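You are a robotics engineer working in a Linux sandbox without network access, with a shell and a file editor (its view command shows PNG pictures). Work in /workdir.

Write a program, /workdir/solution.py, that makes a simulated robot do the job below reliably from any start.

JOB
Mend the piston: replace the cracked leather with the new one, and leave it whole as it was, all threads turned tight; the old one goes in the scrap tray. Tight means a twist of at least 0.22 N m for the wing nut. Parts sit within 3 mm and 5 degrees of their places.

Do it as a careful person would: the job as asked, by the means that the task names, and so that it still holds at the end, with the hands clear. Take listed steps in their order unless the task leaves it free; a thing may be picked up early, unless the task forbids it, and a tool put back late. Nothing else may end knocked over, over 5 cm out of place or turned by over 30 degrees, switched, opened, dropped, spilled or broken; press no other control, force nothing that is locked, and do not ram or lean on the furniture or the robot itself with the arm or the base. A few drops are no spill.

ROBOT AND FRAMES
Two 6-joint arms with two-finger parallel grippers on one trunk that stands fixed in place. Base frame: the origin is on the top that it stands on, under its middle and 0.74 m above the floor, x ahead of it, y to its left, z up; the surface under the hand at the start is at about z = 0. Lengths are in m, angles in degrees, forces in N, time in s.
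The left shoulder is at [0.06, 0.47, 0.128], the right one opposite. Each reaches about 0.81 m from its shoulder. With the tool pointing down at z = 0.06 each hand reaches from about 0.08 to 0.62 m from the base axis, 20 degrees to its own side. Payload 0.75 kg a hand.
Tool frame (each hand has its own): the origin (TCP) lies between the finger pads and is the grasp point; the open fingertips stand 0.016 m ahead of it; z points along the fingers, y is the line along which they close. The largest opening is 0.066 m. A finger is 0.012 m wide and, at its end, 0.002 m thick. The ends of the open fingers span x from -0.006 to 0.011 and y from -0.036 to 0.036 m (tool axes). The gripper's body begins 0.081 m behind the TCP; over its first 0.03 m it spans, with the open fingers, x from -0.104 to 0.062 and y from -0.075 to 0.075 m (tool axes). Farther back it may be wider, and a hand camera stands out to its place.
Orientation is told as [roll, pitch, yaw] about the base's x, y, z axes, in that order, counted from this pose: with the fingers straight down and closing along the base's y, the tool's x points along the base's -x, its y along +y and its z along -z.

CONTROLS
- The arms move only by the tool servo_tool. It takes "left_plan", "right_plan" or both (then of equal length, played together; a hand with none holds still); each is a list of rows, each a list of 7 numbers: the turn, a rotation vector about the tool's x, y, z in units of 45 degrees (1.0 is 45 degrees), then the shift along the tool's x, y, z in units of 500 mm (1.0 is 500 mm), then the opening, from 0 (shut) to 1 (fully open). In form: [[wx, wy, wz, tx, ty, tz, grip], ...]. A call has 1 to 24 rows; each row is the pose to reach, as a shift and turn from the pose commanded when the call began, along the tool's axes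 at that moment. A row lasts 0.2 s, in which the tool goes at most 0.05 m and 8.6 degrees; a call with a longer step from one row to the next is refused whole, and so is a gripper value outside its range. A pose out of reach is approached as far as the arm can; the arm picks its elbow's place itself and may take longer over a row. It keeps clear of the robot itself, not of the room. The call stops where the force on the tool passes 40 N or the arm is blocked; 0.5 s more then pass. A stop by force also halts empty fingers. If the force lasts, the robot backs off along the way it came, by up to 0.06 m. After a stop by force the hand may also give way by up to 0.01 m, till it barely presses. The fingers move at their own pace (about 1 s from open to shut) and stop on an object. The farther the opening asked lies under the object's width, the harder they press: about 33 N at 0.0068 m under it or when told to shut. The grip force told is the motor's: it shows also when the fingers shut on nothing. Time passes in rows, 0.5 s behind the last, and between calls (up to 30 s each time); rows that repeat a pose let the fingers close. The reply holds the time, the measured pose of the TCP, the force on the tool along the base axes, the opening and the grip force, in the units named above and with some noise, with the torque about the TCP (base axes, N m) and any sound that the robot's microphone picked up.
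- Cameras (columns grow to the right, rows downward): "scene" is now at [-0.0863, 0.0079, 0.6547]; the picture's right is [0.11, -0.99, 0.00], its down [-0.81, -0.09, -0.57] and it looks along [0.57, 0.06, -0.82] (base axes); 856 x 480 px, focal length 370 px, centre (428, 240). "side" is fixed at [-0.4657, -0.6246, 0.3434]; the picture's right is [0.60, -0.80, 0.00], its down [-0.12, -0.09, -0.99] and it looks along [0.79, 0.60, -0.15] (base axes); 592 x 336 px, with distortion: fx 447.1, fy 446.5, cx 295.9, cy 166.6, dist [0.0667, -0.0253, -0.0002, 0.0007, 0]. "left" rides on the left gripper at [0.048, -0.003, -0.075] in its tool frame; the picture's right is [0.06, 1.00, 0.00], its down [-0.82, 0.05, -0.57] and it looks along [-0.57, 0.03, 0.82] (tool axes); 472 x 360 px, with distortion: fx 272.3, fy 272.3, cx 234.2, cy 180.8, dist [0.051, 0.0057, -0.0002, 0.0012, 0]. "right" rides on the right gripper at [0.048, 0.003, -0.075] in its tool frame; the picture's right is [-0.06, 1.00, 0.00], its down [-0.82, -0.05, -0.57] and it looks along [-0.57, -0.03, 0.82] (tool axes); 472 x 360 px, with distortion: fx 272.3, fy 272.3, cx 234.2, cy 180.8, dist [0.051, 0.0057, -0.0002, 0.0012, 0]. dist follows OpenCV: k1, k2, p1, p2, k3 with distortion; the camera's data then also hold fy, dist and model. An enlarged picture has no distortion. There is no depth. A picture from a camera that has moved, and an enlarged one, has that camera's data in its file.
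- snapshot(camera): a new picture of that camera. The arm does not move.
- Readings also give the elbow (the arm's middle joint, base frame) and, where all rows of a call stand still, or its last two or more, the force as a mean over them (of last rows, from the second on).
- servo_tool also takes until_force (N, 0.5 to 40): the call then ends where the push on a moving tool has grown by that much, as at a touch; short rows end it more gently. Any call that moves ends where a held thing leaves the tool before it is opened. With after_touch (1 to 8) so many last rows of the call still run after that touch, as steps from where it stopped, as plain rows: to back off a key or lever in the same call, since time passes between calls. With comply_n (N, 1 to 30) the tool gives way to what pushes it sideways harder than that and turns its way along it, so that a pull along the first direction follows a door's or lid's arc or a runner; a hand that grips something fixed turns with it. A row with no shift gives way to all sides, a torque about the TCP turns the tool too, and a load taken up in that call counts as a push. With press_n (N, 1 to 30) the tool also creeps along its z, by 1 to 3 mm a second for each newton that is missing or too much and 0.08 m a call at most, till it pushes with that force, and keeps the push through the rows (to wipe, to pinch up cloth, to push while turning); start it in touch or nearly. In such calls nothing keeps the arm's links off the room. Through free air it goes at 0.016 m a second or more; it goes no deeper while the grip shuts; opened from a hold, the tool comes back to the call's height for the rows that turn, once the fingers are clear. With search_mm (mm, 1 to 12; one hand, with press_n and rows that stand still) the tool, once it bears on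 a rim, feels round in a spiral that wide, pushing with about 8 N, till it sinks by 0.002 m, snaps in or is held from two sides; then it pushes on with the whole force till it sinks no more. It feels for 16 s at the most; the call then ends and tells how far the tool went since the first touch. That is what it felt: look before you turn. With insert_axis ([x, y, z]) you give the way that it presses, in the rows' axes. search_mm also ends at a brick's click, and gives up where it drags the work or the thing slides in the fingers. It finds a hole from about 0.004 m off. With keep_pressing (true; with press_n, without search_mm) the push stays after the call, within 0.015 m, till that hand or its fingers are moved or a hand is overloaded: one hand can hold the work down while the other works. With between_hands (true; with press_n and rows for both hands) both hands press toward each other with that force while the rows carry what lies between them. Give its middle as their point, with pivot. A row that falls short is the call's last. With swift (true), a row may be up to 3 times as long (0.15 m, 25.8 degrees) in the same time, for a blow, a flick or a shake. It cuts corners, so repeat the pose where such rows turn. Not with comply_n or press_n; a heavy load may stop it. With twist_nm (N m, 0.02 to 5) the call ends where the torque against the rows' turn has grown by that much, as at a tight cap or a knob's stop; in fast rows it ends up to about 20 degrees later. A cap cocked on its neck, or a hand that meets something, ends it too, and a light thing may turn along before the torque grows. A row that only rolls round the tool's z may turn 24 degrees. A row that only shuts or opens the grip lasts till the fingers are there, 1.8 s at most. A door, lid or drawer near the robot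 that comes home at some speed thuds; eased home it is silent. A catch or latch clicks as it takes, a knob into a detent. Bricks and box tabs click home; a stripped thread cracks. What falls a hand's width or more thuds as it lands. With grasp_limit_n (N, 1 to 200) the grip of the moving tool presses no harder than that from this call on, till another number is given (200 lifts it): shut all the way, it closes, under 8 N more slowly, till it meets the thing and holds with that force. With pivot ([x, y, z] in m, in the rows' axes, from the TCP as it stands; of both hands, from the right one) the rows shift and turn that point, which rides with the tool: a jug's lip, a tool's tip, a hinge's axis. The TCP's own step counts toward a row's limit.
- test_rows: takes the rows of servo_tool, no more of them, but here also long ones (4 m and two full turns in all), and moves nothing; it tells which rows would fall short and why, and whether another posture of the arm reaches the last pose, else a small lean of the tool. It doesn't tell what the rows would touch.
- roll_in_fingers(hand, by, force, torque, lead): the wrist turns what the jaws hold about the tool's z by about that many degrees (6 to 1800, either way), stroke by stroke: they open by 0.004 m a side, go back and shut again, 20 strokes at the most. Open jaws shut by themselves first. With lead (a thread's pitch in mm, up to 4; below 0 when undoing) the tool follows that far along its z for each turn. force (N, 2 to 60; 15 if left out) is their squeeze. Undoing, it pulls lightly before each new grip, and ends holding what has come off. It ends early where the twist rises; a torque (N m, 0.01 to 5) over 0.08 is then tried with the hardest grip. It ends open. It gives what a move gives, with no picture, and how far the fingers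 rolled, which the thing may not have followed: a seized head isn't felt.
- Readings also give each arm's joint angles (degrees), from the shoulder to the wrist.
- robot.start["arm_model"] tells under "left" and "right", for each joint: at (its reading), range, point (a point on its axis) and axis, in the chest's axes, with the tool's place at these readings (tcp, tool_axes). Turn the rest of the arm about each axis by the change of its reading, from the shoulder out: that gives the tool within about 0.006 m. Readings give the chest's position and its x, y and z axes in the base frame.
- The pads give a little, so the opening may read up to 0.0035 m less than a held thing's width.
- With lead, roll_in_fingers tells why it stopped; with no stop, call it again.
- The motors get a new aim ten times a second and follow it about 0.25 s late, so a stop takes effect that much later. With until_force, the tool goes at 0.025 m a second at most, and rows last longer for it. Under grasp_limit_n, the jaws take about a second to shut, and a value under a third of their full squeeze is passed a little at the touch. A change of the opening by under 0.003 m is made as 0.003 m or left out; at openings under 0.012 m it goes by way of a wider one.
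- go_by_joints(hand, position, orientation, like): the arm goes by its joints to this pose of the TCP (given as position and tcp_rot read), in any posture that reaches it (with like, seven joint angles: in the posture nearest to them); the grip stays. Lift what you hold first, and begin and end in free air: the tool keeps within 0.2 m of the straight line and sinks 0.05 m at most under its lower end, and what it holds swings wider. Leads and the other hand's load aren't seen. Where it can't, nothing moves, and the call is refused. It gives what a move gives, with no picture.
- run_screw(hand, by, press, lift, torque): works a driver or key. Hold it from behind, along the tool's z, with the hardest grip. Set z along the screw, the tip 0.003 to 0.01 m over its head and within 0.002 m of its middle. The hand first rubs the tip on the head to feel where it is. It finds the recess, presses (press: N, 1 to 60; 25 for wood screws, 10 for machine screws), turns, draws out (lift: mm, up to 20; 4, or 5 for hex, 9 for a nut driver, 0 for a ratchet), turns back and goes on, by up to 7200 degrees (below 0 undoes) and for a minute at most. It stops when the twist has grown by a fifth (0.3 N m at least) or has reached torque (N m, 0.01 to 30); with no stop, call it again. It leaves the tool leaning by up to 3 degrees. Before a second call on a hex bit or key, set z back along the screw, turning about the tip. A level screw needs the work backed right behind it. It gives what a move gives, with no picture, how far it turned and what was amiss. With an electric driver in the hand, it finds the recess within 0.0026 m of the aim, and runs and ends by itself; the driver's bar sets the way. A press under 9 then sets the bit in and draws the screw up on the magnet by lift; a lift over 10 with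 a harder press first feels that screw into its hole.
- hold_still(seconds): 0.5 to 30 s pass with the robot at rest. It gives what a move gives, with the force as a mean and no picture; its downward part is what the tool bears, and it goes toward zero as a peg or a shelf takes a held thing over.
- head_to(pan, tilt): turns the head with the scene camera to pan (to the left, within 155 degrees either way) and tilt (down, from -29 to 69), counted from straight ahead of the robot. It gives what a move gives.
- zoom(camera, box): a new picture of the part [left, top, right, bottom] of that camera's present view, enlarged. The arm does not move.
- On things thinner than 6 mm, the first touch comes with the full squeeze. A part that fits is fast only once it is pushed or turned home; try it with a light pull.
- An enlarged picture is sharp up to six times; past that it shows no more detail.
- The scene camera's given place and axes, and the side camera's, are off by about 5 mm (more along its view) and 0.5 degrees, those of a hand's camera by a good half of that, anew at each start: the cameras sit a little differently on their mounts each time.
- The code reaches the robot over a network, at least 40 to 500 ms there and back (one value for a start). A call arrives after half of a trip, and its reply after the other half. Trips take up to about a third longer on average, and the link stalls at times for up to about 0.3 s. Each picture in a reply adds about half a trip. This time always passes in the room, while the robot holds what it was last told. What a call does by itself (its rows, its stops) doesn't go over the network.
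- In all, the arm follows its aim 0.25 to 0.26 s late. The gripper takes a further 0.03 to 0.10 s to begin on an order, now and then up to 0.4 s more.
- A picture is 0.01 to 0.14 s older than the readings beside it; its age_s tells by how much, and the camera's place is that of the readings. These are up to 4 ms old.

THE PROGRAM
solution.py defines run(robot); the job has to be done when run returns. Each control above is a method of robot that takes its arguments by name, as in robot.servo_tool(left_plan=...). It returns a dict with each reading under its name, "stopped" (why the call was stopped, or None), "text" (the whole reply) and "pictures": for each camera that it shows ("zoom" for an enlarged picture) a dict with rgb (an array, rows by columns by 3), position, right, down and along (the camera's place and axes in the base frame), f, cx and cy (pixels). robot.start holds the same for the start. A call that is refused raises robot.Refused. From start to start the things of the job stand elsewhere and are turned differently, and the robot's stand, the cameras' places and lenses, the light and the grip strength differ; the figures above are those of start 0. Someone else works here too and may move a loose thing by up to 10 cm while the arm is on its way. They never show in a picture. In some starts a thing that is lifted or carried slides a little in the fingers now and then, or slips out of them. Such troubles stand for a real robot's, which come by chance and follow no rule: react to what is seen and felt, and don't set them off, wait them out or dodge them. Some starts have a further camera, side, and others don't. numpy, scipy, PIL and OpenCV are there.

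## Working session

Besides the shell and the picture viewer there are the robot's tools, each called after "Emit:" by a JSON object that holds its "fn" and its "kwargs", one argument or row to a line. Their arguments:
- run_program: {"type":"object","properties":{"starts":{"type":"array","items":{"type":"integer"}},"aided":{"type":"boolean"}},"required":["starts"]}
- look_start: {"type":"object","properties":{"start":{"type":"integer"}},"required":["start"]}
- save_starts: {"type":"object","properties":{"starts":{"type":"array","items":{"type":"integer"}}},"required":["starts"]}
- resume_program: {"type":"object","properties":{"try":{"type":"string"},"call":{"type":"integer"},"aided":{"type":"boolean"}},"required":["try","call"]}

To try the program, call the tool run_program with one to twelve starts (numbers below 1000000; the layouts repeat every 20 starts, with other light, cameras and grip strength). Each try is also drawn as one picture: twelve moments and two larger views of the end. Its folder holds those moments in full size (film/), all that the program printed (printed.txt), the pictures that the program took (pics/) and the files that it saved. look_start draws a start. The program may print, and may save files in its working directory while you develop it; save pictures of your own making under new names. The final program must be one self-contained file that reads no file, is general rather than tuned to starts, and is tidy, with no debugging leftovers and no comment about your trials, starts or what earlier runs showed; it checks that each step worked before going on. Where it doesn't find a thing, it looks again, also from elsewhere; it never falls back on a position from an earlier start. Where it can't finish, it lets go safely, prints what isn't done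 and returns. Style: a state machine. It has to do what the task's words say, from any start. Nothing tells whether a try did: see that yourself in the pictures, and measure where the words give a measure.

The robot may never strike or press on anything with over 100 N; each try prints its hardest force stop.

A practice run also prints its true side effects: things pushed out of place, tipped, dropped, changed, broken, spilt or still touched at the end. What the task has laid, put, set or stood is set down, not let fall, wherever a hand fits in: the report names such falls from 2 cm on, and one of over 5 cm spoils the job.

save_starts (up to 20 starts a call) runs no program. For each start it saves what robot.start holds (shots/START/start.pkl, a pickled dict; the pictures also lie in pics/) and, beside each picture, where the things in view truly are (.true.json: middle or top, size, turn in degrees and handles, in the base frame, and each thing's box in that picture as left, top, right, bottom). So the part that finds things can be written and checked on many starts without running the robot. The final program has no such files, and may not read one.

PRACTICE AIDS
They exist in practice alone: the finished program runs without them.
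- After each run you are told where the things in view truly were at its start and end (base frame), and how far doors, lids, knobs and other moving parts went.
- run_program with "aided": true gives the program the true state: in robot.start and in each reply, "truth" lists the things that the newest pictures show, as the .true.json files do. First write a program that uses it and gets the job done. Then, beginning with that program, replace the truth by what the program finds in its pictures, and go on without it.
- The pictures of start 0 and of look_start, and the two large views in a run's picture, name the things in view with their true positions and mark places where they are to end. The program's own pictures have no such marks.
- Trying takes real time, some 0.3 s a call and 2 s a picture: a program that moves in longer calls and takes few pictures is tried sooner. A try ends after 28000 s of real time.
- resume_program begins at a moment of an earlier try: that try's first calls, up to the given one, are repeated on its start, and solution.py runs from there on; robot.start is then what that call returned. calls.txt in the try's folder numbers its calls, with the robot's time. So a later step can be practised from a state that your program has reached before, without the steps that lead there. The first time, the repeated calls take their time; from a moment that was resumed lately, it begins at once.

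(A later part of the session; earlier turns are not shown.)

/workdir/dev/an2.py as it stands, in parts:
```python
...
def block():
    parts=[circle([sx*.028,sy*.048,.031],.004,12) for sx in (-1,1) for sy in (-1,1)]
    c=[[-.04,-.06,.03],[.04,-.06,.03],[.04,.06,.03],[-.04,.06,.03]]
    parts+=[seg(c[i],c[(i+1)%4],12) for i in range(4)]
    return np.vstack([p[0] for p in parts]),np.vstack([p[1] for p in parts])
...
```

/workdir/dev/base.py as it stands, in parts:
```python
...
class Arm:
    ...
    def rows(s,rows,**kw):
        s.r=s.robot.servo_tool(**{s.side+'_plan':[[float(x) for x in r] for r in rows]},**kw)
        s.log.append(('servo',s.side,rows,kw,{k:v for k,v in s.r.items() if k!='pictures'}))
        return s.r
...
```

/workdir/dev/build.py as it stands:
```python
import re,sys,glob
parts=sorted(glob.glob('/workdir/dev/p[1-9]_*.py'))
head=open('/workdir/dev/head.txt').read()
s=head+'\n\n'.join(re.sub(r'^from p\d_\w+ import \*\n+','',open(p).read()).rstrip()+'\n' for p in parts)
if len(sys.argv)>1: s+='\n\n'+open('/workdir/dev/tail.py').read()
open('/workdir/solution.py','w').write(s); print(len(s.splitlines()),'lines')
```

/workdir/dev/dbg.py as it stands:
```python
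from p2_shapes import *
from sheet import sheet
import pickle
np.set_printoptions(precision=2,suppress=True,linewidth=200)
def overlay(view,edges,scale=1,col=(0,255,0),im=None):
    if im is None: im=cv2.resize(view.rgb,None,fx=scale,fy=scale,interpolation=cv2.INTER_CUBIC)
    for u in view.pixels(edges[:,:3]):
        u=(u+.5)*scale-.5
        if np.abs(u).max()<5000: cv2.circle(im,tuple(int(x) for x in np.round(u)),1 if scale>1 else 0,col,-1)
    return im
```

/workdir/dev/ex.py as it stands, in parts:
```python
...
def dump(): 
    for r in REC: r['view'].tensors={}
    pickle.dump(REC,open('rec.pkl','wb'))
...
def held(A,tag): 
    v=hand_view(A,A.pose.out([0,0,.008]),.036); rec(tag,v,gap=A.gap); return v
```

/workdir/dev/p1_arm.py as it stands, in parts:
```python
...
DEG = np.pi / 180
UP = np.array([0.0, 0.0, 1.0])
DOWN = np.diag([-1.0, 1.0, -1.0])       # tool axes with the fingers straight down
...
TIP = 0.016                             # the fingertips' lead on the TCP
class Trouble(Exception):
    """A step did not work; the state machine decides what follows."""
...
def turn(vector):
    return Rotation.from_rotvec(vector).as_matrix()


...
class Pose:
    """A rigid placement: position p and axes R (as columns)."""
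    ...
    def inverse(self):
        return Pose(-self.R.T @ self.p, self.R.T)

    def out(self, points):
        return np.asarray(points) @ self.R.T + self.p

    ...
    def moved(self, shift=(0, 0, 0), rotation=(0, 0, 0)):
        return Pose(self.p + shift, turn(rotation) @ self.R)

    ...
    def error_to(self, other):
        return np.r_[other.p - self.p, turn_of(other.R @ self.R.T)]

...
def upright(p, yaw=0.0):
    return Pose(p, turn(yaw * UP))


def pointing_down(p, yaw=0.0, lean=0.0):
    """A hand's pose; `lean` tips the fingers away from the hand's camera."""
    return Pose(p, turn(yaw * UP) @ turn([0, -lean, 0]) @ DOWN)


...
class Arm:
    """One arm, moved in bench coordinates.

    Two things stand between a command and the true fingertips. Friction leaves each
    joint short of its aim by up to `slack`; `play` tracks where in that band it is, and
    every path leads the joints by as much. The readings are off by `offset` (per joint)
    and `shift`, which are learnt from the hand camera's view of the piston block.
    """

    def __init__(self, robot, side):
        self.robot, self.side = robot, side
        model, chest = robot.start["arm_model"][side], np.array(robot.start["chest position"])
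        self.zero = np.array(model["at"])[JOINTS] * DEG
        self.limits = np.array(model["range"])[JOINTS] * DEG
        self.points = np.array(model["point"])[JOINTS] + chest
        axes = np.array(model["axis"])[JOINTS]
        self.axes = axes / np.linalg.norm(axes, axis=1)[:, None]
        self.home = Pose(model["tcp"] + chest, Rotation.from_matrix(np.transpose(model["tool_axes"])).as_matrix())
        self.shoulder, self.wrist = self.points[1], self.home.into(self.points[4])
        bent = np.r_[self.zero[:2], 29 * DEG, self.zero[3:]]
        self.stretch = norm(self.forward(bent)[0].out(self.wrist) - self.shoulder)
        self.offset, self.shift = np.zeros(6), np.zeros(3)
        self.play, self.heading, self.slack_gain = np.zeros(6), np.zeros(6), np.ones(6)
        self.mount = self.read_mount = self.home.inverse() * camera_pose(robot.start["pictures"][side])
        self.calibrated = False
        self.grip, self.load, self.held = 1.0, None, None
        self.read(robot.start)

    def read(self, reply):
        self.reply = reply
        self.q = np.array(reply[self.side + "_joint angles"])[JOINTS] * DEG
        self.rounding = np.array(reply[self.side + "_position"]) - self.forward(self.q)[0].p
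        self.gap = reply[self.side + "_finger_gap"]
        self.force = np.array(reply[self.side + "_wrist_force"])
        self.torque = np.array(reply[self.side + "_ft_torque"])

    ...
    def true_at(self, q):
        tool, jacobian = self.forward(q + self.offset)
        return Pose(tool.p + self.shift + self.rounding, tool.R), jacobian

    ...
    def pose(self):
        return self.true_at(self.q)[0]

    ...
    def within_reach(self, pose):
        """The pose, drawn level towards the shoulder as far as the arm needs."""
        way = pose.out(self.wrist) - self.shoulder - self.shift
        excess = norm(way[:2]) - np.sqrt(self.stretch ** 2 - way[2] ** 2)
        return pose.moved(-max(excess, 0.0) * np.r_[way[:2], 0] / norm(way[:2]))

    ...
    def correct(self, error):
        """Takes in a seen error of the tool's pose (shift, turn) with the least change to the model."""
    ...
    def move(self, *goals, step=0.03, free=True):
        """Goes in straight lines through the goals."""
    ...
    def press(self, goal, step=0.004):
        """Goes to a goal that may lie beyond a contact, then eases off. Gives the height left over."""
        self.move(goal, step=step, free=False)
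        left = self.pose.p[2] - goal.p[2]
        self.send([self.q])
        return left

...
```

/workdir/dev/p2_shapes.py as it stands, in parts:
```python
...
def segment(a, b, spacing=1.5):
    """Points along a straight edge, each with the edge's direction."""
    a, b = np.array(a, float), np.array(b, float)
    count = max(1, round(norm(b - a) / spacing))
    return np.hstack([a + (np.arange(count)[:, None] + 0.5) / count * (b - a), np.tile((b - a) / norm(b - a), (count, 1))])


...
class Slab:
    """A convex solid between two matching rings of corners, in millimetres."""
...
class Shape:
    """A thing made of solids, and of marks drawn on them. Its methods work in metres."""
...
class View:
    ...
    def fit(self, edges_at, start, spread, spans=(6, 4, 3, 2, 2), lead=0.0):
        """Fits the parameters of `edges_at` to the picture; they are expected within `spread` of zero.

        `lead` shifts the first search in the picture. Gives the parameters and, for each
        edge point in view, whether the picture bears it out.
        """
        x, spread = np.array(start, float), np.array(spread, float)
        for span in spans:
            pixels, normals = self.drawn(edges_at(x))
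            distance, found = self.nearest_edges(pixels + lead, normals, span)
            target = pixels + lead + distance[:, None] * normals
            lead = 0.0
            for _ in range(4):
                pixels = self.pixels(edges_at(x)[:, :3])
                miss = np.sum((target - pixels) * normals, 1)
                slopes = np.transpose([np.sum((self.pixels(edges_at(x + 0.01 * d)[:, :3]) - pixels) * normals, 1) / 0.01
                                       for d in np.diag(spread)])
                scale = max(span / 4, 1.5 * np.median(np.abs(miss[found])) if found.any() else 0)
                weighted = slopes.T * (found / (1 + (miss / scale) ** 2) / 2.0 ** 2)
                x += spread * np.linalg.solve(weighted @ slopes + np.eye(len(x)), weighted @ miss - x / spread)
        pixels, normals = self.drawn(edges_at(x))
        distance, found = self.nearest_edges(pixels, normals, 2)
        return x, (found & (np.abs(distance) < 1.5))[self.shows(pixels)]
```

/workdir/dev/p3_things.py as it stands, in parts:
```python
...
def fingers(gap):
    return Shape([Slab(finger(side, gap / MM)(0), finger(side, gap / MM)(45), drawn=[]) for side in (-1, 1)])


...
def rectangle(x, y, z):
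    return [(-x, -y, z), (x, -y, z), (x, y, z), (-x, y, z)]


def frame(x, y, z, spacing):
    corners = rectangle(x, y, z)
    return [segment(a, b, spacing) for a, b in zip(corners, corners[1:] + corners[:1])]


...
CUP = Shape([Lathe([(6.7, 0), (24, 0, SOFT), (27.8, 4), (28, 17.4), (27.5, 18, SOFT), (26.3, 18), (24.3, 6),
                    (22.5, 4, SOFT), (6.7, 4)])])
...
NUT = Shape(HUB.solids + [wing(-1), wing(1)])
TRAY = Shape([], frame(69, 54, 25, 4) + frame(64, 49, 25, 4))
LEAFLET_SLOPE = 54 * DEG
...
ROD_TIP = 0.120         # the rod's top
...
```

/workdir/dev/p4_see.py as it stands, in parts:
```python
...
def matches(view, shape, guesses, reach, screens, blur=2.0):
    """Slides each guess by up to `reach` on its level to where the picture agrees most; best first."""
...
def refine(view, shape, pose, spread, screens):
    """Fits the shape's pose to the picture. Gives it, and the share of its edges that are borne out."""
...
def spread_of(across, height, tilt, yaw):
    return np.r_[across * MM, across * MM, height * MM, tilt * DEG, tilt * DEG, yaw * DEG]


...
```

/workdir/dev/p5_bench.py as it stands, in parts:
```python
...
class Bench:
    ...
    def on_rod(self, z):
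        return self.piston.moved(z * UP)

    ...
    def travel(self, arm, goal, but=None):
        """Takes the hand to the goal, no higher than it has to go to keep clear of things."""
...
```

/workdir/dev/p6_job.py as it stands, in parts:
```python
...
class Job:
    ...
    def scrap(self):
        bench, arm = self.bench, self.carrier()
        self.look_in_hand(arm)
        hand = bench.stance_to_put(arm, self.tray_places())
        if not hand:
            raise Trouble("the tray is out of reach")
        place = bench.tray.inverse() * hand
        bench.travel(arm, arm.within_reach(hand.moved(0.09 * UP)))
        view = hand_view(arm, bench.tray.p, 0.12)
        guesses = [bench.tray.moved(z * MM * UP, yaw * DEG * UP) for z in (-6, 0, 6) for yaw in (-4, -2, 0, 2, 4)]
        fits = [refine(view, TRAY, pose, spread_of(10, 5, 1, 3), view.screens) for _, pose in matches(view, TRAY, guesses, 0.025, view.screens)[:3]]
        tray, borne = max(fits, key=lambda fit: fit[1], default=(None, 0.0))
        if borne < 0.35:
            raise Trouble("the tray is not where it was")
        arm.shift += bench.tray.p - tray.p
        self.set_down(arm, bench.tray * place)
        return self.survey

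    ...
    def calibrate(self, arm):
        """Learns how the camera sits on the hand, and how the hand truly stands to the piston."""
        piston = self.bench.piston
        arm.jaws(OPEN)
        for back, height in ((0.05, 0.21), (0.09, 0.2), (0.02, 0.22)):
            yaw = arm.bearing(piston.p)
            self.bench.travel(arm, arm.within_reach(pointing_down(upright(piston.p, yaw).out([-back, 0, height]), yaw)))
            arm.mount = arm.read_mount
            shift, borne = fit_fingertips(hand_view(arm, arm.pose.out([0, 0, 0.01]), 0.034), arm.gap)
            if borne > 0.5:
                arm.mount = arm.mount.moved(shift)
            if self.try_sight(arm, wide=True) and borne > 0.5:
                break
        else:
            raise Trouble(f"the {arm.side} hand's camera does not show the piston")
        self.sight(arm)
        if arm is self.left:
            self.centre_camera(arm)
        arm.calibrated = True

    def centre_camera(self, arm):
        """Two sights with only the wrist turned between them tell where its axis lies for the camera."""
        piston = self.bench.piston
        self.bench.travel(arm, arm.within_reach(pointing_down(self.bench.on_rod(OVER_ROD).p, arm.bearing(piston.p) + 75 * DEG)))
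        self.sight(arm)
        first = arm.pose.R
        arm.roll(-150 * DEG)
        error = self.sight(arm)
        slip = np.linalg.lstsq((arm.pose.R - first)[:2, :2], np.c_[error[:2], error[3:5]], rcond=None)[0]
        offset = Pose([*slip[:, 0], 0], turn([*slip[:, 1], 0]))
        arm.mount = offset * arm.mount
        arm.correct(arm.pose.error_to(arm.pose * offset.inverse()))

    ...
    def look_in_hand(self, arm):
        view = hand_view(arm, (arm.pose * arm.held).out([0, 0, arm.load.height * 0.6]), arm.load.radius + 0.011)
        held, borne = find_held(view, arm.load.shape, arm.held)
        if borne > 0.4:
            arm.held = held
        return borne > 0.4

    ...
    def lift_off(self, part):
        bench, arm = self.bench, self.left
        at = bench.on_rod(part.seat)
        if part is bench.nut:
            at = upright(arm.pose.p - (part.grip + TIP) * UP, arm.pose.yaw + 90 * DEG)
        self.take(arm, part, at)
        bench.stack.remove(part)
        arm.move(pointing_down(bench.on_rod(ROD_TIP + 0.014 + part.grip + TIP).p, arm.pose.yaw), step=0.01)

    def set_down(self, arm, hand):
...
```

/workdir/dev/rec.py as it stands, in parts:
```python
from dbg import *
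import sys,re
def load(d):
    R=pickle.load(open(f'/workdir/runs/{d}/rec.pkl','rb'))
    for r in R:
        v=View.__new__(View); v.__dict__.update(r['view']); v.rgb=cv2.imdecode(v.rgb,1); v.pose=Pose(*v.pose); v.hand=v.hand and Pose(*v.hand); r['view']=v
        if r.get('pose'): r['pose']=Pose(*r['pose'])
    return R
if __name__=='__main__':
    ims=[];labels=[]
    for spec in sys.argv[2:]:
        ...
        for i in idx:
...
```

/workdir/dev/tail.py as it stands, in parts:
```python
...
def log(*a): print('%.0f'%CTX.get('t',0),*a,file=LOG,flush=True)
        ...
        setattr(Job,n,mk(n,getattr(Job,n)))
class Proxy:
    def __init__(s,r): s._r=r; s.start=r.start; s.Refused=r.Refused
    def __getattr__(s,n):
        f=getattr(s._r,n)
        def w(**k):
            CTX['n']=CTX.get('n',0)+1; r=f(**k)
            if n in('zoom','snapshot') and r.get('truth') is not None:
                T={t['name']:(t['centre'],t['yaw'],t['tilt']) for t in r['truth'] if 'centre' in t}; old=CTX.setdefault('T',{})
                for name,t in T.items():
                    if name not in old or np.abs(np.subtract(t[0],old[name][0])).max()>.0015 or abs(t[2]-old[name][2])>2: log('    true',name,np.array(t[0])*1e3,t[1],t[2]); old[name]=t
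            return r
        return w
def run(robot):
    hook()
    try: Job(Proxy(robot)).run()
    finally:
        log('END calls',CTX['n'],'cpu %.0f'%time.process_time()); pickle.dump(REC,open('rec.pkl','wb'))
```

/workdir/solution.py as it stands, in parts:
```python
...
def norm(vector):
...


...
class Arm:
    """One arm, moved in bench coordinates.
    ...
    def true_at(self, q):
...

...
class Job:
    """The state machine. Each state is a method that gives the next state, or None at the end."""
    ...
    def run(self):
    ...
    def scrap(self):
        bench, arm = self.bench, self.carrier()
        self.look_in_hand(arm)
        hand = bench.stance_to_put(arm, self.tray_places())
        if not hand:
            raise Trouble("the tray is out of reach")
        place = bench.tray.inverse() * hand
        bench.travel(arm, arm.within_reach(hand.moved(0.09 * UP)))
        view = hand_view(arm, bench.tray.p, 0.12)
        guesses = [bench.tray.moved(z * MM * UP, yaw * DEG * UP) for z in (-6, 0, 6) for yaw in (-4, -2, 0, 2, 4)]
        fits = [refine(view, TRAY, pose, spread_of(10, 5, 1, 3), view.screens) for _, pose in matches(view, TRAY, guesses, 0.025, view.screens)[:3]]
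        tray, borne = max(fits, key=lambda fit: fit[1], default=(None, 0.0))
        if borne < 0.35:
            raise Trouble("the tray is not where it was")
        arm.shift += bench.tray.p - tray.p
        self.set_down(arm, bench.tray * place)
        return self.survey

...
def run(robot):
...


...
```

```bash
cd /workdir/dev; df -h /workdir | tail -1; du -sh /workdir/runs/013_start0; python3 - <<'E'
import re
def sub(f,a,b,n=1):
    s=open(f).read(); assert s.count(a)>=1,(f,a); open(f,'w').write(s.replace(a,b) if n==0 else s.replace(a,b,n))
open('ed.py','w').write('''def sub(f,a,b):
    f='/workdir/dev/'+{1:'p1_arm.py',2:'p2_shapes.py',3:'p3_things.py',4:'p4_see.py',5:'p5_bench.py',6:'p6_job.py'}.get(f,f)
    s=open(f).read(); assert s.count(a)==1,(f,s.count(a),a); open(f,'w').write(s.replace(a,b))
''')
from ed import sub
sub(3,'''def frame(x, y, z, spacing):
    corners = rectangle(x, y, z)
    return [segment(a, b, spacing) for a, b in zip(corners, corners[1:] + corners[:1])]
''','''def rounded(x, y, z, radius):
    arcs = [(corner, (180 + 90 * i + step) * DEG) for i, corner in enumerate(rectangle(x - radius, y - radius, z)) for step in (0, 30, 60, 90)]
    return [np.add(corner, [radius * np.cos(angle), radius * np.sin(angle), 0]) for corner, angle in arcs]


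def loop(corners, spacing):
    return [segment(a, b, spacing) for a, b in zip(corners, corners[1:] + corners[:1])]
''')
sub(3,'''TRAY = Shape([], frame(69, 54, 25, 4) + frame(64, 49, 25, 4))''',
'''TRAY_RIM, TRAY_FOOT = rounded(69.7, 54.7, 24.6, 9), rounded(69.7, 54.7, 3, 9)
TRAY = Shape([Slab(TRAY_RIM, TRAY_FOOT, drawn=[])], loop(TRAY_RIM, 3) + loop(TRAY_FOOT, 3) + loop(rounded(67.2, 52.2, 24.6, 6.5), 6))''')
# jaws' frame
sub(1,'''        return Pose(tool.p + self.shift + self.rounding, tool.R), jacobian''','''        return tool.moved(self.shift + self.rounding) * self.jaw, jacobian''')
sub(1,'''        self.offset, self.shift = np.zeros(6), np.zeros(3)''','''        self.offset, self.shift, self.jaw = np.zeros(6), np.zeros(3), Pose()''')
sub(1,'''    every path leads the joints by as much. The readings are off by `offset` (per joint)
    and `shift`, which are learnt from the hand camera's view of the piston block.''','''    every path leads the joints by as much. The readings are off by `offset` (per joint),
    `shift` and `jaw` (on the wrist), which are learnt from the hand camera's view of the piston.''')
sub(6,'''        offset = Pose([*slip[:, 0], 0], turn([*slip[:, 1], 0]))
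        arm.mount = offset * arm.mount
        arm.correct(arm.pose.error_to(arm.pose * offset.inverse()))''','''        pose = arm.pose
        arm.jaw = arm.jaw * Pose([*slip[:, 0], 0], turn([*slip[:, 1], 0]))
        arm.correct(arm.pose.error_to(pose))''')
sub(6,'''"""Two sights with only the wrist turned between them tell where its axis lies for the camera."""''','''"""Two sights with only the wrist turned between them tell how the jaws sit on its axis."""''')
sub(6,'''def centre_camera(self''','''def centre_jaws(self''')
sub(6,'''self.centre_camera(arm)''','''self.centre_jaws(arm)''')
sub(6,'''        arm.move(pointing_down(bench.on_rod(ROD_TIP + 0.014 + part.grip + TIP).p, arm.pose.yaw), step=0.01)
''','''        for _ in range(4):
            arm.press(upright(bench.on_rod(ROD_TIP + 0.014).p, at.yaw) * arm.held.inverse(), step=0.008)
            self.look_in_hand(arm)
            at = arm.pose * arm.held
            if at.p[2] > ROD_TIP + 0.004:
                return
            arm.press(upright(bench.on_rod(at.p[2] - 0.003).p, at.yaw) * arm.held.inverse())
        raise Trouble(f"the {part.name} sticks on the rod")
''')
sub(6,'''        bench.travel(arm, arm.within_reach(hand.moved(0.09 * UP)))
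''','''        bench.travel(arm, arm.within_reach(hand.moved(upright([0, 0, 0], hand.yaw).out([-0.035, 0, 0.09]))))
''')
E
python3 - <<'E'
import sys; sys.path.insert(0,'/workdir/dev')
from rec import *
from p4_see import *
R=load('013_start0')
for i in (29,37,28,35):
    v=R[i]['view']; g=upright([.2625,-.1115,0],77.1*DEG)
    sc=[(fingers(.055),v.hand),(CUP,v.hand*Pose([0,0,.0215],DOWN))] if v.hand else []
    s,p=matches(v,TRAY,[g],.02,sc)[0]
    p,b=refine(v,TRAY,p,spread_of(10,5 if v.hand else 1,1,3),sc); print(i,s,p.p*1e3,p.yaw/DEG,b)
E
```

```text
/dev/vda        252G  2.0G   80G   3% /
44M	/workdir/runs/013_start0
29 0.932854413986206 [ 263.44 -111.41    0.06] 77.12196944142202 0.9326599326599326
37 0.9355672001838684 [ 263.47 -111.36    0.13] 77.06891939840017 0.9494949494949495
28 0.5608119368553162 [ 260.96 -111.27    0.58] 77.23430364480747 0.5061728395061729
35 0.42883020639419556 [ 260.68 -111.21    0.44] 77.26942867810476 0.4117647058823529
```

```bash
cd /workdir/dev; python3 - <<'E'
from ed import sub
sub(6,'''        arm.shift += bench.tray.p - tray.p
''','''        bench.tray = upright(tray.p, tray.yaw)
''')
sub('tail.py','''class Proxy:
    def __init__(s,r): s._r=r; s.start=r.start; s.Refused=r.Refused
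    def __getattr__(s,n):
        f=getattr(s._r,n)
        def w(**k):
            CTX['n']=CTX.get('n',0)+1; r=f(**k)
''','''CALLS=[]; REPLAY=None
def pack(r): return {**r,'pictures':{k:{**p,'rgb':cv2.imencode('.png',np.ascontiguousarray(p['rgb']))[1]} for k,p in (r.get('pictures') or {}).items()}}
def unpack(r): return {**r,'pictures':{k:{**p,'rgb':cv2.imdecode(p['rgb'],1)} for k,p in r['pictures'].items()}}
class Proxy:
    def __init__(s,r):
        s._r=r; s.Refused=r.Refused; s.old=pickle.load(open(f'/workdir/runs/{REPLAY[0]}/calls.pkl','rb'))[:REPLAY[1]+1] if REPLAY else []
        s.start=unpack(s.old[0][2]) if s.old else r.start; CALLS.append(('start',{},pack(s.start)))
    def __getattr__(s,n):
        def w(**k):
            i=CTX.get('n',0)+1
            if i<len(s.old):
                assert s.old[i][0]==n,(i,n,s.old[i][0]); r=unpack(s.old[i][2]); CALLS.append(s.old[i])
            else:
                r=getattr(s._r,n)(**k); CALLS.append((n,k,pack(r if n!='servo_tool' else {**r,'pictures':{}})))
            CTX['n']=i
''')
sub('tail.py','''pickle.dump(REC,open('rec.pkl','wb'))''','''pickle.dump(REC,open('rec.pkl','wb')); pickle.dump(CALLS,open('calls.pkl','wb'))''')
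sub('build.py','''open('/workdir/solution.py','w')''','''if len(sys.argv)>2: s=s.replace('REPLAY=None',f'REPLAY=({sys.argv[2]!r},{sys.argv[3]})')
open('/workdir/solution.py','w')''')
E
python3 build.py d
```

```text
1570 lines
```

Emit:
{"fn": "run_program", "kwargs": {
  "starts": [1,2,3,4],
  "aided": true
}}

```text
start 1: the program ran to its end; ended at 658 s after 411 calls; force stops 0; side effects: none; picture: runs/014_start1/film.png
truly, at the start (base frame, m): new leather middle [0.367, 0.173, 0.009], turned 31.0 degrees; brass spreader middle [0.32, 0.05, 0.079], turned -90.0 degrees; iron valve weight middle [0.32, 0.05, 0.099], turned -90.0 degrees; wing nut middle [0.32, 0.05, 0.12], turned -90.0 degrees; cracked leather middle [0.32, 0.05, 0.071], turned -90.0 degrees; scrap tray top [0.456, -0.225, 0.004], turned -91.0 degrees; scrap tray middle [0.456, -0.225, 0.013], turned -91.0 degrees; piston leaflet middle [0.654, 0.119, 0.133], turned -106.0 degrees
truly, at the end (base frame, m): new leather middle [0.32, 0.05, 0.071], turned 94.0 degrees; brass spreader middle [0.32, 0.05, 0.079], turned -90.0 degrees; iron valve weight middle [0.321, 0.05, 0.099], turned 49.0 degrees; wing nut middle [0.32, 0.05, 0.12], turned 7.0 degrees; cracked leather middle [0.459, -0.225, 0.013], turned 105.0 degrees; scrap tray top [0.456, -0.225, 0.004], turned -91.0 degrees; scrap tray middle [0.456, -0.225, 0.013], turned -91.0 degrees
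The piston is mended.

start 2: the program ran to its end; ended at 949 s after 530 calls; force stops 0; side effects: none; picture: runs/014_start2/film.png
truly, at the start (base frame, m): new leather middle [0.219, 0.227, 0.009], turned 127.0 degrees; brass spreader middle [0.32, 0.1, 0.079], turned -90.0 degrees; iron valve weight middle [0.32, 0.1, 0.099], turned -90.0 degrees; wing nut middle [0.32, 0.1, 0.12], turned -90.0 degrees; cracked leather middle [0.32, 0.1, 0.071], turned -90.0 degrees; scrap tray top [0.377, -0.099, 0.004], turned -101.0 degrees; scrap tray middle [0.377, -0.099, 0.013], turned -101.0 degrees; piston leaflet middle [0.653, 0.001, 0.133], turned -76.0 degrees
truly, at the end (base frame, m): new leather middle [0.321, 0.099, 0.071], turned -166.0 degrees; brass spreader middle [0.32, 0.099, 0.079], turned -86.0 degrees; iron valve weight middle [0.32, 0.1, 0.099], turned -72.0 degrees; wing nut middle [0.32, 0.1, 0.12], turned -3.0 degrees; cracked leather middle [0.379, -0.096, 0.013], turned -133.0 degrees; scrap tray top [0.377, -0.099, 0.004], turned -101.0 degrees; scrap tray middle [0.377, -0.099, 0.013], turned -101.0 degrees
Trouble: the fingers have not got the weight
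Trouble: the weight sticks on the rod
Trouble: the weight sticks on the rod
Trouble: the weight sticks on the rod
Trouble: the weight sticks on the rod
Trouble: the weight sticks on the rod
The piston is mended.

start 3: the program ran to its end; ended at 695 s after 391 calls; force stops 1, the hardest at 40 N; side effects: none; picture: runs/014_start3/film.png
truly, at the start (base frame, m): new leather middle [0.301, 0.217, 0.009], turned -128.0 degrees; brass spreader middle [0.32, 0.05, 0.079], turned -90.0 degrees; iron valve weight middle [0.32, 0.05, 0.099], turned -90.0 degrees; wing nut middle [0.32, 0.05, 0.12], turned -90.0 degrees; cracked leather middle [0.32, 0.05, 0.071], turned -90.0 degrees; scrap tray top [0.264, -0.163, 0.004], turned -89.0 degrees; scrap tray middle [0.264, -0.163, 0.013], turned -89.0 degrees; piston leaflet middle [0.528, 0.11, 0.133], turned -86.0 degrees
truly, at the end (base frame, m): new leather middle [0.32, 0.049, 0.071], turned -80.0 degrees; brass spreader middle [0.32, 0.049, 0.079], turned -89.0 degrees; iron valve weight middle [0.321, 0.049, 0.099], turned -109.0 degrees; wing nut middle [0.32, 0.05, 0.12], turned 7.0 degrees; cracked leather middle [0.266, -0.164, 0.013], turned 87.0 degrees; scrap tray top [0.264, -0.163, 0.004], turned -89.0 degrees; scrap tray middle [0.264, -0.163, 0.013], turned -89.0 degrees; piston leaflet middle [0.528, 0.11, 0.133], turned -86.0 degrees
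The piston is mended.

start 4: the program ran to its end; ended at 715 s after 451 calls; force stops 0; side effects: none; picture: runs/014_start4/film.png
truly, at the start (base frame, m): new leather middle [0.224, 0.243, 0.009], turned 37.0 degrees; brass spreader middle [0.27, 0.0, 0.079], turned -90.0 degrees; iron valve weight middle [0.27, 0.0, 0.099], turned -90.0 degrees; wing nut middle [0.27, 0.0, 0.12], turned -90.0 degrees; cracked leather middle [0.27, 0.0, 0.071], turned -90.0 degrees; scrap tray top [0.295, -0.211, 0.004], turned -59.0 degrees; scrap tray middle [0.295, -0.211, 0.013], turned -59.0 degrees; piston leaflet middle [0.602, -0.013, 0.133], turned -87.0 degrees
truly, at the end (base frame, m): new leather middle [0.27, 0.0, 0.071], turned 93.0 degrees; brass spreader middle [0.269, 0.001, 0.079], turned -97.0 degrees; iron valve weight middle [0.27, -0.001, 0.099], turned -96.0 degrees; wing nut middle [0.27, 0.0, 0.12], turned 3.0 degrees; cracked leather middle [0.298, -0.21, 0.013], turned -54.0 degrees; scrap tray top [0.295, -0.211, 0.004], turned -59.0 degrees; scrap tray middle [0.295, -0.211, 0.013], turned -59.0 degrees
Trouble: the spreader has left the left hand
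The piston is mended.
```

```bash
cd /workdir; cat > dev/lg.py <<'E'
import sys,re
d=sys.argv[1]; a,b=(float(x) for x in sys.argv[2:4]); skip=sys.argv[4] if len(sys.argv)>4 else 'refine (TRAY|LEAF)|scene'
for l in open(f'/workdir/runs/{d}/log.txt'):
    if a<=float(l.split()[0])<=b and not re.search(skip,l): print(re.sub(r' +',' ',l.rstrip())[:190].replace('[ ','[').replace(' ]',']'))
E
grep -h "TROUBLE\|!!\|!F" runs/014_start[234]/log.txt | cut -c1-260; python3 dev/lg.py 014_start2 170 300
```

```text
491 TROUBLE Trouble('the fingers have not got the weight') call 275 ['fetch:1145', 'close_on:1401']
546 TROUBLE Trouble('the weight sticks on the rod') call 310 ['fit:1174']
581 TROUBLE Trouble('the weight sticks on the rod') call 330 ['fit:1174']
621 TROUBLE Trouble('the weight sticks on the rod') call 353 ['fit:1174']
659 TROUBLE Trouble('the weight sticks on the rod') call 375 ['fit:1174']
699 TROUBLE Trouble('the weight sticks on the rod') call 398 ['fit:1174']
907   !! left call 504 ['stopped in row 5 (left hand): the torque grew by the amount asked; the commanded pose is now the measured one'] gap 0.0234
535   !! left call 307 ['stopped in row 6 (left hand): the force on the tool passed its limit at 40 N (the readings are from after the stop); the commanded pose is now the measured one'] gap 0.023
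651   !! left call 363 ['stopped in row 3 (left hand): the torque grew by the amount asked; the commanded pose is now the measured one'] gap 0.0231
434   !! left call 274 ['stopped in row 5 (left hand): the held thing left the tool; the commanded pose is now the measured one'] gap 0.0
434 TROUBLE Trouble('the spreader has left the left hand') call 274 ['fetch:1147', 'move:264', 'follow:236']
677   !! left call 424 ['stopped in row 3 (left hand): the torque grew by the amount asked; the commanded pose is now the measured one'] gap 0.0233
172 press left [311.9 102.4 134.2] left -0.0 F [0.9 -0.1 -1.]
172 true wing nut [318. 99. 148.] 30.0 1
172 #9 held NUT [-0.3 0.1 20.2] d [-0.3 0.1 0.7] [-0.8 -0.4 0.6] 0.74
172 PARK call 88 ['wing nut', None] 3 cpu 13
172 #10 held NUT [-0.5 0.1 20.4] d [-0.1 0. 0.2] [-0.1 -0.1 0.2] 0.77
179 true wing nut [202. 96. 61.] -89.0 2
179 #11 held NUT [-0.2 0.1 22.9] d [0.3 -0.1 2.6] [0.3 1.6 -0.7] 0.81
190 press left [196.3 103.9 0.3] left 4.3 F [4.2 -6.9 1.]
193 TAKE_OFF call 99 [None, None] 3 cpu 14
199 true wing nut [203. 97. 14.] -89.0 0
199 #12 piston [-0.1 0.3 -0.3] [-0. 0. -0.] 749 0.72
216 shut left [314.8 102.3 111.3] yaw 5 lean 0.4 q6 64 0.0389
219 press left [313.5 102.4 128.9] left -5.2 F [-1. 0.6 -0.5]
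219 true iron valve weight [320. 100. 136.] -90.0 0
219 #13 held WEIGHT [0.9 0.1 19.1] d [-0.1 0.1 -0.2] [0.1 0.1 -0.4] 0.79
219 PARK call 115 ['weight', None] 2 cpu 15
219 #14 held WEIGHT [0.9 0.1 19.] d [-0. -0. -0.] [0.1 -0.1 1.] 0.82
224 true iron valve weight [319. 235. 54.] -119.0 1
224 #15 held WEIGHT [0.8 0.1 19.1] d [-0.1 0. 0.] [0. -0.1 -0.5] 0.84
230 press left [314. 238.7 -0.8] left 3.1 F [1.2 0.8 2.6]
233 TAKE_OFF call 123 [None, None] 2 cpu 16
238 true iron valve weight [317. 237. 7.] -120.0 0
238 #16 piston [-0.1 -0.3 0.3] [0. 0.1 0.1] 875 0.76
250 shut left [313.5 103.3 94.4] yaw 5 lean 0.2 q6 64 0.0252
254 press left [315.3 102.2 131.9] left -2.7 F [-2.4 3.9 -4.1]
254 true brass spreader [321. 99. 145.] -90.0 0
254 #17 held SPREADER [-0.2 0. 28.1] d [0.1 0. -0.3] [-0.1 -0.2 0.2] 0.85
254 PARK call 136 ['spreader', None] 1 cpu 16
254 #18 held SPREADER [-0.2 0. 28.1] d [-0. -0. 0.] [0. 0. -0.] 0.86
260 true brass spreader [219. -3. 55.] -164.0 1
260 #19 held SPREADER [-0.2 0. 28.1] d [-0. -0. -0.] [0. -0.1 -0.] 0.84
266 press left [210.3 -2.1 1.5] left 5.5 F [0.1 -1.8 -1.7]
269 TAKE_OFF call 144 [None, None] 1 cpu 17
274 true brass spreader [220. -7. 13.] -165.0 0
274 #20 piston [-0.3 0.5 -0.3] [-0.1 -0. -0.] 563 0.74
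290 unsettled left [-0.4 -0.5 -0.9]
291 shut left [314.3 103.2 84.2] yaw 5 lean 0.1 q6 64 0.0547
296 press left [314.4 102. 133.9] left -0.2 F [2.3 -3.1 0.4]
296 true cracked leather [320. 100. 143.] -90.0 0
296 #21 held CUP [0.7 0.1 21.1] d [0.2 0.1 -1.] [-0.1 -0.3 -2.7] 0.72
296 PARK call 160 ['cracked leather', None] 0 cpu 17
296 #22 held CUP [0.8 0. 21.] d [0.1 -0. -0.2] [0. 0.1 2.9] 0.67
```

```bash
cd /workdir; python3 dev/lg.py 014_start2 455 600; echo; python3 dev/lg.py 014_start2 700 745
```

```text
459 unsettled left [-0.3 -0.3 -1.8]
462 press left [314.3 102.6 110.] left 0.9 F [-2.3 3.6 -3.3]
466 press left [313.9 102.2 68.2] left 6.2 F [2.1 -2.5 0.3]
473 true brass spreader [320. 99. 79.] -86.0 0
473 #47 piston [-0.1 0.1 0.9] [-0. -0.5 -0.2] 870 0.53
473 FETCH call 265 [None, None] 2 cpu 27
478 #48 stand WEIGHT hand [315.1 239.3 0.4] [2.9 0.1 0.4] -30 0.9
491 shut left [315. 238.8 18.9] yaw -30 lean 0.1 q6 17 0.0
491 TROUBLE Trouble('the fingers have not got the weight') call 275 ['fetch:1145', 'close_on:1401']
491 RECOVER call 275 [None, None] 2 cpu 28
492 shut left [315. 238.9 18.9] yaw -30 lean 0.1 q6 17 0.0
496 SURVEY call 278 [None, None] 2 cpu 28
499 true iron valve weight [299. 284. 7.] -120.0 0
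499 FETCH call 286 [None, None] 2 cpu 33
512 #54 stand WEIGHT hand [297.8 286.8 -0.1] [3.8 0.1 -0.1] 0 0.79
519 shut left [298.4 288.5 18.2] yaw -45 lean 0.2 q6 -3 0.0374
521 true iron valve weight [298. 286. 48.] -120.0 1
521 #55 held WEIGHT [-0.4 -0.1 18.3] d [0.3 -0.1 -0.] [0.6 0.1 -0.1] 0.86
521 FIT call 294 ['weight', None] 2 cpu 34
525 true iron valve weight [348. 102. 138.] -70.0 1
525 #56 held WEIGHT [-0.4 -0.1 18.4] d [0. 0. 0.] [-0.1 0.2 -0.] 0.76
525 #57 piston [0.9 -1.2 -2.] [-0.6 0.4 -0.2] 548 0.66
538 press left [313.7 104.2 109.5] left 0.5 F [5.4 -8.9 2.2]
541 press left [314. 104.3 95.1] left 7.0 F [-1.8 3.3 -4.7]
544 press left [314.1 104.2 95.1] left 7.0 F [-1.9 2.8 -3.5]
546 press left [313.4 104.1 95.] left 7.0 F [-2.4 2.9 -4.]
546 TROUBLE Trouble('the weight sticks on the rod') call 310 ['fit:1174']
546 RECOVER call 310 ['weight', None] 2 cpu 34
548 shut left [312.7 104. 113.6] yaw 4 lean 0.6 q6 64 0.0374
550 SURVEY call 312 ['weight', None] 2 cpu 34
555 true iron valve weight [300. 472. 209.] -74.0 2
555 FIT call 317 ['weight', None] 2 cpu 38
565 true iron valve weight [347. 105. 129.] -70.0 2
565 #61 held WEIGHT [-0.2 -0. 18.1] d [0.2 0.1 -0.3] [-0.5 0.5 -0.1] 0.77
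565 #62 piston [-0. -0.7 0.7] [-0.1 0. 0.1] 541 0.66
573 press left [313.2 103.1 109.1] left 0.1 F [0.9 2.9 -3.4]
576 press left [313.3 103.1 94.6] left 6.5 F [-1.4 4.4 -2.8]
578 press left [313.4 103.1 94.7] left 6.6 F [-2.1 5.4 -2.9]
581 press left [313.5 103.1 94.6] left 6.5 F [1.1 -0.6 -0.1]
581 TROUBLE Trouble('the weight sticks on the rod') call 330 ['fit:1174']
581 RECOVER call 330 ['weight', None] 2 cpu 38
582 shut left [312.9 103.1 112.8] yaw 4 lean 1.3 q6 64 0.0374
585 SURVEY call 332 ['weight', None] 2 cpu 38
590 true iron valve weight [298. 469. 205.] -73.0 3
590 FIT call 337 ['weight', None] 2 cpu 42
600 true iron valve weight [349. 104. 130.] -68.0 4
600 #66 held WEIGHT [0.4 0.1 20.1] d [0.7 0.1 2.] [0. 4.2 0.2] 0.83
600 #67 piston [0.1 0.2 -0.2] [0.1 -0. -0.2] 525 0.71

700 shut left [310.9 102.9 115.3] yaw 5 lean 5.7 q6 67 0.0374
702 SURVEY call 400 ['weight', None] 2 cpu 52
707 true iron valve weight [298. 470. 208.] -73.0 8
707 FIT call 405 ['weight', None] 2 cpu 56
718 true iron valve weight [352. 103. 126.] -72.0 3
718 #81 held WEIGHT [1. 0.1 21.7] d [0.5 0. 1.7] [0.1 3.1 -0.2] 0.83
718 #82 piston [-0.6 -0.7 1.2] [-0.1 0. 0.] 443 0.7
730 press left [314.3 103.5 111.2] left 2.0 F [0.7 -1. -1.8]
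734 press left [313.9 104. 94.1] left 6.0 F [-3.6 6.1 -6.2]
741 true iron valve weight [320. 100. 99.] -72.0 0
741 #83 piston [-0.9 2.1 1.5] [0.7 0.4 0.4] 748 0.76
741 FETCH call 422 [None, None] 3 cpu 57
```

```bash
cd /workdir; python3 dev/lg.py 014_start3 490 560; echo; python3 dev/lg.py 014_start4 420 480
```

```text
491 press left [310.4 53.7 92.] left 3.9 F [0.4 -1.5 -1.1]
497 true iron valve weight [321. 49. 99.] -109.0 0
497 #52 piston [-0.7 1.1 0.7] [0.6 0.4 -0.] 748 0.75
497 FETCH call 286 [None, None] 3 cpu 29
503 #53 stand NUT hand [195.1 60.9 -0.3] [-1. 3.1 0.2] -1 0.83
511 shut left [194.8 61.3 19.1] yaw -91 lean 0.0 q6 -19 0.023
513 true wing nut [205. 57. 56.] -90.0 1
513 #54 held NUT [-0.1 0.1 19.3] d [0.3 0.1 -0.1] [-0.3 -0.9 -0.1] 0.82
513 FIT call 295 ['wing nut', None] 3 cpu 30
519 true wing nut [353. 65. 148.] 30.0 1
519 #55 held NUT [-0.2 0. 19.4] d [-0.1 -0.1 0.1] [0.2 -0.1 0.1] 0.74
519 #56 piston [0.4 -0.2 0.5] [-0.1 -0.3 -0.2] 375 0.73
533 unsettled left [0. -0.2 0.3]
535 !! left call 307 ['stopped in row 6 (left hand): the force on the tool passed its limit at 40 N (the readings are from after the stop); the commanded pose is now the measured one'] gap 0
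536 press left [310. 54.8 114.9] left 5.9 F [-4.6 7.7 -4.3]
536 SCREW_DOWN call 308 [None, None] 4 cpu 31
539 roll -178 [309.8 54.5 133.9] q6 -89.2 Tz 0.05 0.023
548 shut left [310. 54.9 133.8] yaw 31 lean 0.5 q6 90 0.023
550 roll -180 [309.9 54.2 132.9] q6 -88.9 Tz 0.08 0.023
554 true wing nut [320. 50. 129.] 33.0 0
554 #57 refine NUT [310.5 54.5 113.8] 122.4 0.78
554 #57 refine NUT [310.4 54.4 113.9] 122.4 0.77
554 #57 refine NUT [310.5 54.5 113.8] 122.4 0.79
559 shut left [309.5 54.7 132.5] yaw 32 lean 0.6 q6 91 0.023

423 #46 stand SPREADER hand [210.2 138.3 -1.4] [-1. -1.2 -1.5] -60 0.81
432 shut left [209.9 138.9 26.9] yaw -60 lean 0.1 q6 5 0.0253
434 !! left call 274 ['stopped in row 5 (left hand): the held thing left the tool; the commanded pose is now the measured one'] gap 0.0
434 TROUBLE Trouble('the spreader has left the left hand') call 274 ['fetch:1147', 'move:264', 'follow:236']
434 RECOVER call 274 ['spreader', None] 1 cpu 27
435 shut left [208.9 141.1 68.1] yaw -60 lean 0.6 q6 5 0.0
436 SURVEY call 276 [None, None] 1 cpu 27
440 true brass spreader [207. 135. 13.] -151.0 0
440 #47 piston [-1.5 -0.2 2.1] [1.1 0.1 0.3] 569 0.79
440 #48 piston [-1.6 -0.1 2.2] [1.2 0.1 0.3] 820 0.59
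440 FETCH call 286 [None, None] 1 cpu 33
453 #53 stand SPREADER hand [209.8 140.2 -1.6] [-1.1 -1.4 -1.7] 0 0.82
458 shut left [208.7 139.4 26.4] yaw -60 lean 0.2 q6 5 0.0253
459 true brass spreader [207. 134. 54.] -151.0 1
459 #54 held SPREADER [-0.5 0.2 28.4] d [-0.6 0.2 0.4] [0.2 -0.9 0.] 0.85
459 FIT call 294 ['spreader', None] 1 cpu 34
463 true brass spreader [298. -4. 155.] -96.0 1
463 #55 held SPREADER [-0.6 0.2 28.2] d [-0.1 -0. -0.2] [-0. -0.3 -0.1] 0.87
463 #56 piston [-0.2 -0.1 -0.9] [-0.5 -0.3 0.] 358 0.64
475 unsettled left [-0.5 0.1 -0.9]
478 press left [273. 6.7 109.2] left 0.1 F [0.3 -1.4 -1.9]
```

```bash
cd /workdir/dev; python3 rec.py 2 014_start2:57,83; for s in 013_start0 014_start1 014_start2 014_start3 014_start4; do awk '/SCREW_DOWN/{f=1} /PULL_TIGHT/{f=0} f&&/roll/{n++; l=$0} f&&/true wing/{t=t" | "n":"$7" "$8} /true wing/&&!f&&!n{b=$0} END{print FILENAME,n,t; print b; print l}' ../runs/$s/log.txt | tr -s ' '; done
```

```text
../runs/013_start0/log.txt 13 | 2:129.] 32.0
497 true wing nut [303. 65. 149.] 25.0 1
612 roll -180 [278.2 47.3 126.7] q6 50.1 Tz -0.26 0.0232
../runs/014_start1/log.txt 13 | 2:129.] 32.0
494 true wing nut [350. 68. 148.] 30.0 2
615 roll -180 [319.1 50.1 126.1] q6 70.8 Tz -0.31 0.0231
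../runs/014_start2/log.txt 13 | 2:129.] 34.0
765 true wing nut [347. 118. 149.] 35.0 1
907 roll -179 [312.7 104.3 125.4] q6 59.7 Tz -0.32 0.0234
../runs/014_start3/log.txt 13 | 2:129.] 33.0
519 true wing nut [353. 65. 148.] 30.0 1
651 roll -180 [309. 54.6 125.1] q6 72.0 Tz -0.31 0.0231
../runs/014_start4/log.txt 13 | 2:129.] 27.0
553 true wing nut [301. 14. 152.] 25.0 3
677 roll -180 [273. 6.2 125.1] q6 72.4 Tz -0.17 0.0233
```

View /workdir/pics/a.png

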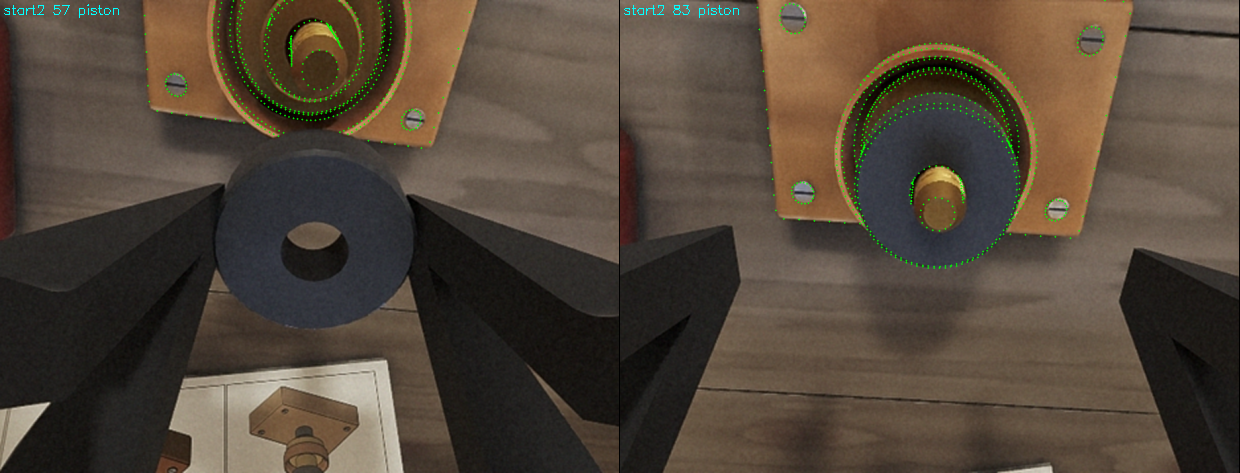

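```bash
cd /workdir/dev; cat > replay.py <<'E'
import sys,os,pickle,importlib.util,numpy as np
class Done(BaseException): pass
class Fake:
    class Refused(Exception): pass
    def __getattr__(s,n): raise Done()
def load(d,upto=10**6,sol=None):
    os.makedirs('/tmp/rp',exist_ok=True); os.chdir('/tmp/rp')
    spec=importlib.util.spec_from_file_location('S',sol or f'/workdir/runs/{d}/solution.py'); S=importlib.util.module_from_spec(spec); spec.loader.exec_module(S)
    S.REPLAY=(d,upto); return S
def go(S):
    job=S.Job(S.Proxy(Fake()))
    try: job.run()
    except Done: pass
    return job
E
cat > t_moves.py <<'E'
from replay import *
S=load(sys.argv[1]); rows=[]
f=S.Arm.follow
def follow(self,path,free):
    q0=self.q.copy(); f(self,path,free)
    e=self.true_at(path[-1])[0].error_to(self.pose)
    rows.append((S.CTX['t'],self.side,free,len(path),e[:3]*1e3,(self.q-path[-1])/S.DEG,(path[-1]-q0)/S.DEG,self.slack_gain.copy(),self.heading.copy()))
S.Arm.follow=follow
go(S); pickle.dump(rows,open(f'/tmp/rp/moves_{sys.argv[1]}.pkl','wb'))
np.set_printoptions(precision=1,suppress=True,linewidth=200)
E=np.array([np.linalg.norm(r[4]) for r in rows if r[2]]); print(sys.argv[1],len(E),np.percentile(E,[25,50,75,90,100]),rows[-1][7])
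for r in rows:
    if r[2] and np.linalg.norm(r[4])>6: print('%.0f'%r[0],r[1][0],r[3],r[4],r[5][:3],r[6][:3],r[7][:3],r[8][:3])
E
(python3 t_moves.py 014_start2 | grep -v Trouble > /tmp/o2 & python3 t_moves.py 014_start4 | grep -v Trouble > /tmp/o4; wait); cat /tmp/o2 /tmp/o4 | tr -s ' '
```

```text
Traceback (most recent call last):
  File "/workdir/dev/t_moves.py", line 9, in <module>
    go(S); pickle.dump(rows,open(f'/tmp/rp/moves_{sys.argv[1]}.pkl','wb'))
    ~~^^^
  File "/workdir/dev/replay.py", line 12, in go
    try: job.run()
         ~~~~~~~^^
  File "/workdir/runs/014_start2/solution.py", line 1041, in run
    state = state()
  File "/workdir/runs/014_start2/solution.py", line 1060, in survey
    self.rest(arm)
    ~~~~~~~~~^^^^^
  File "/workdir/runs/014_start2/solution.py", line 1250, in rest
    self.bench.travel(arm, home.at_height(max(home.p[2], 0.3 * (not self.bench.piston))))
    ~~~~~~~~~~~~~~~~~^^^^^^^^^^^^^^^^^^^^^^^^^^^^^^^^^^^^^^^^^^^^^^^^^^^^^^^^^^^^^^^^^^^^
  File "/workdir/runs/014_start2/solution.py", line 910, in travel
    arm.move(*[arm.within_reach(pose.at_height(z)) for pose, z in zip(way, heights)], goal)
    ~~~~~~~~^^^^^^^^^^^^^^^^^^^^^^^^^^^^^^^^^^^^^^^^^^^^^^^^^^^^^^^^^^^^^^^^^^^^^^^^^^^^^^^
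  File "/workdir/runs/014_start2/solution.py", line 264, in move
    self.follow(path, free)
    ~~~~~~~~~~~^^^^^^^^^^^^
  File "/workdir/dev/t_moves.py", line 7, in follow
    rows.append((S.CTX['t'],self.side,free,len(path),e[:3]*1e3,(self.q-path[-1])/S.DEG,(path[-1]-q0)/S.DEG,self.slack_gain.copy(),self.heading.copy()))
                 ~~~~~^^^^^
KeyError: 't'
Traceback (most recent call last):
  File "/workdir/dev/t_moves.py", line 9, in <module>
    go(S); pickle.dump(rows,open(f'/tmp/rp/moves_{sys.argv[1]}.pkl','wb'))
    ~~^^^
  File "/workdir/dev/replay.py", line 12, in go
    try: job.run()
         ~~~~~~~^^
  File "/workdir/runs/014_start4/solution.py", line 1041, in run
    state = state()
  File "/workdir/runs/014_start4/solution.py", line 1060, in survey
    self.rest(arm)
    ~~~~~~~~~^^^^^
  File "/workdir/runs/014_start4/solution.py", line 1250, in rest
    self.bench.travel(arm, home.at_height(max(home.p[2], 0.3 * (not self.bench.piston))))
    ~~~~~~~~~~~~~~~~~^^^^^^^^^^^^^^^^^^^^^^^^^^^^^^^^^^^^^^^^^^^^^^^^^^^^^^^^^^^^^^^^^^^^
  File "/workdir/runs/014_start4/solution.py", line 910, in travel
    arm.move(*[arm.within_reach(pose.at_height(z)) for pose, z in zip(way, heights)], goal)
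    ~~~~~~~~^^^^^^^^^^^^^^^^^^^^^^^^^^^^^^^^^^^^^^^^^^^^^^^^^^^^^^^^^^^^^^^^^^^^^^^^^^^^^^^
  File "/workdir/runs/014_start4/solution.py", line 264, in move
    self.follow(path, free)
    ~~~~~~~~~~~^^^^^^^^^^^^
  File "/workdir/dev/t_moves.py", line 7, in follow
    rows.append((S.CTX['t'],self.side,free,len(path),e[:3]*1e3,(self.q-path[-1])/S.DEG,(path[-1]-q0)/S.DEG,self.slack_gain.copy(),self.heading.copy()))
                 ~~~~~^^^^^
KeyError: 't'
```

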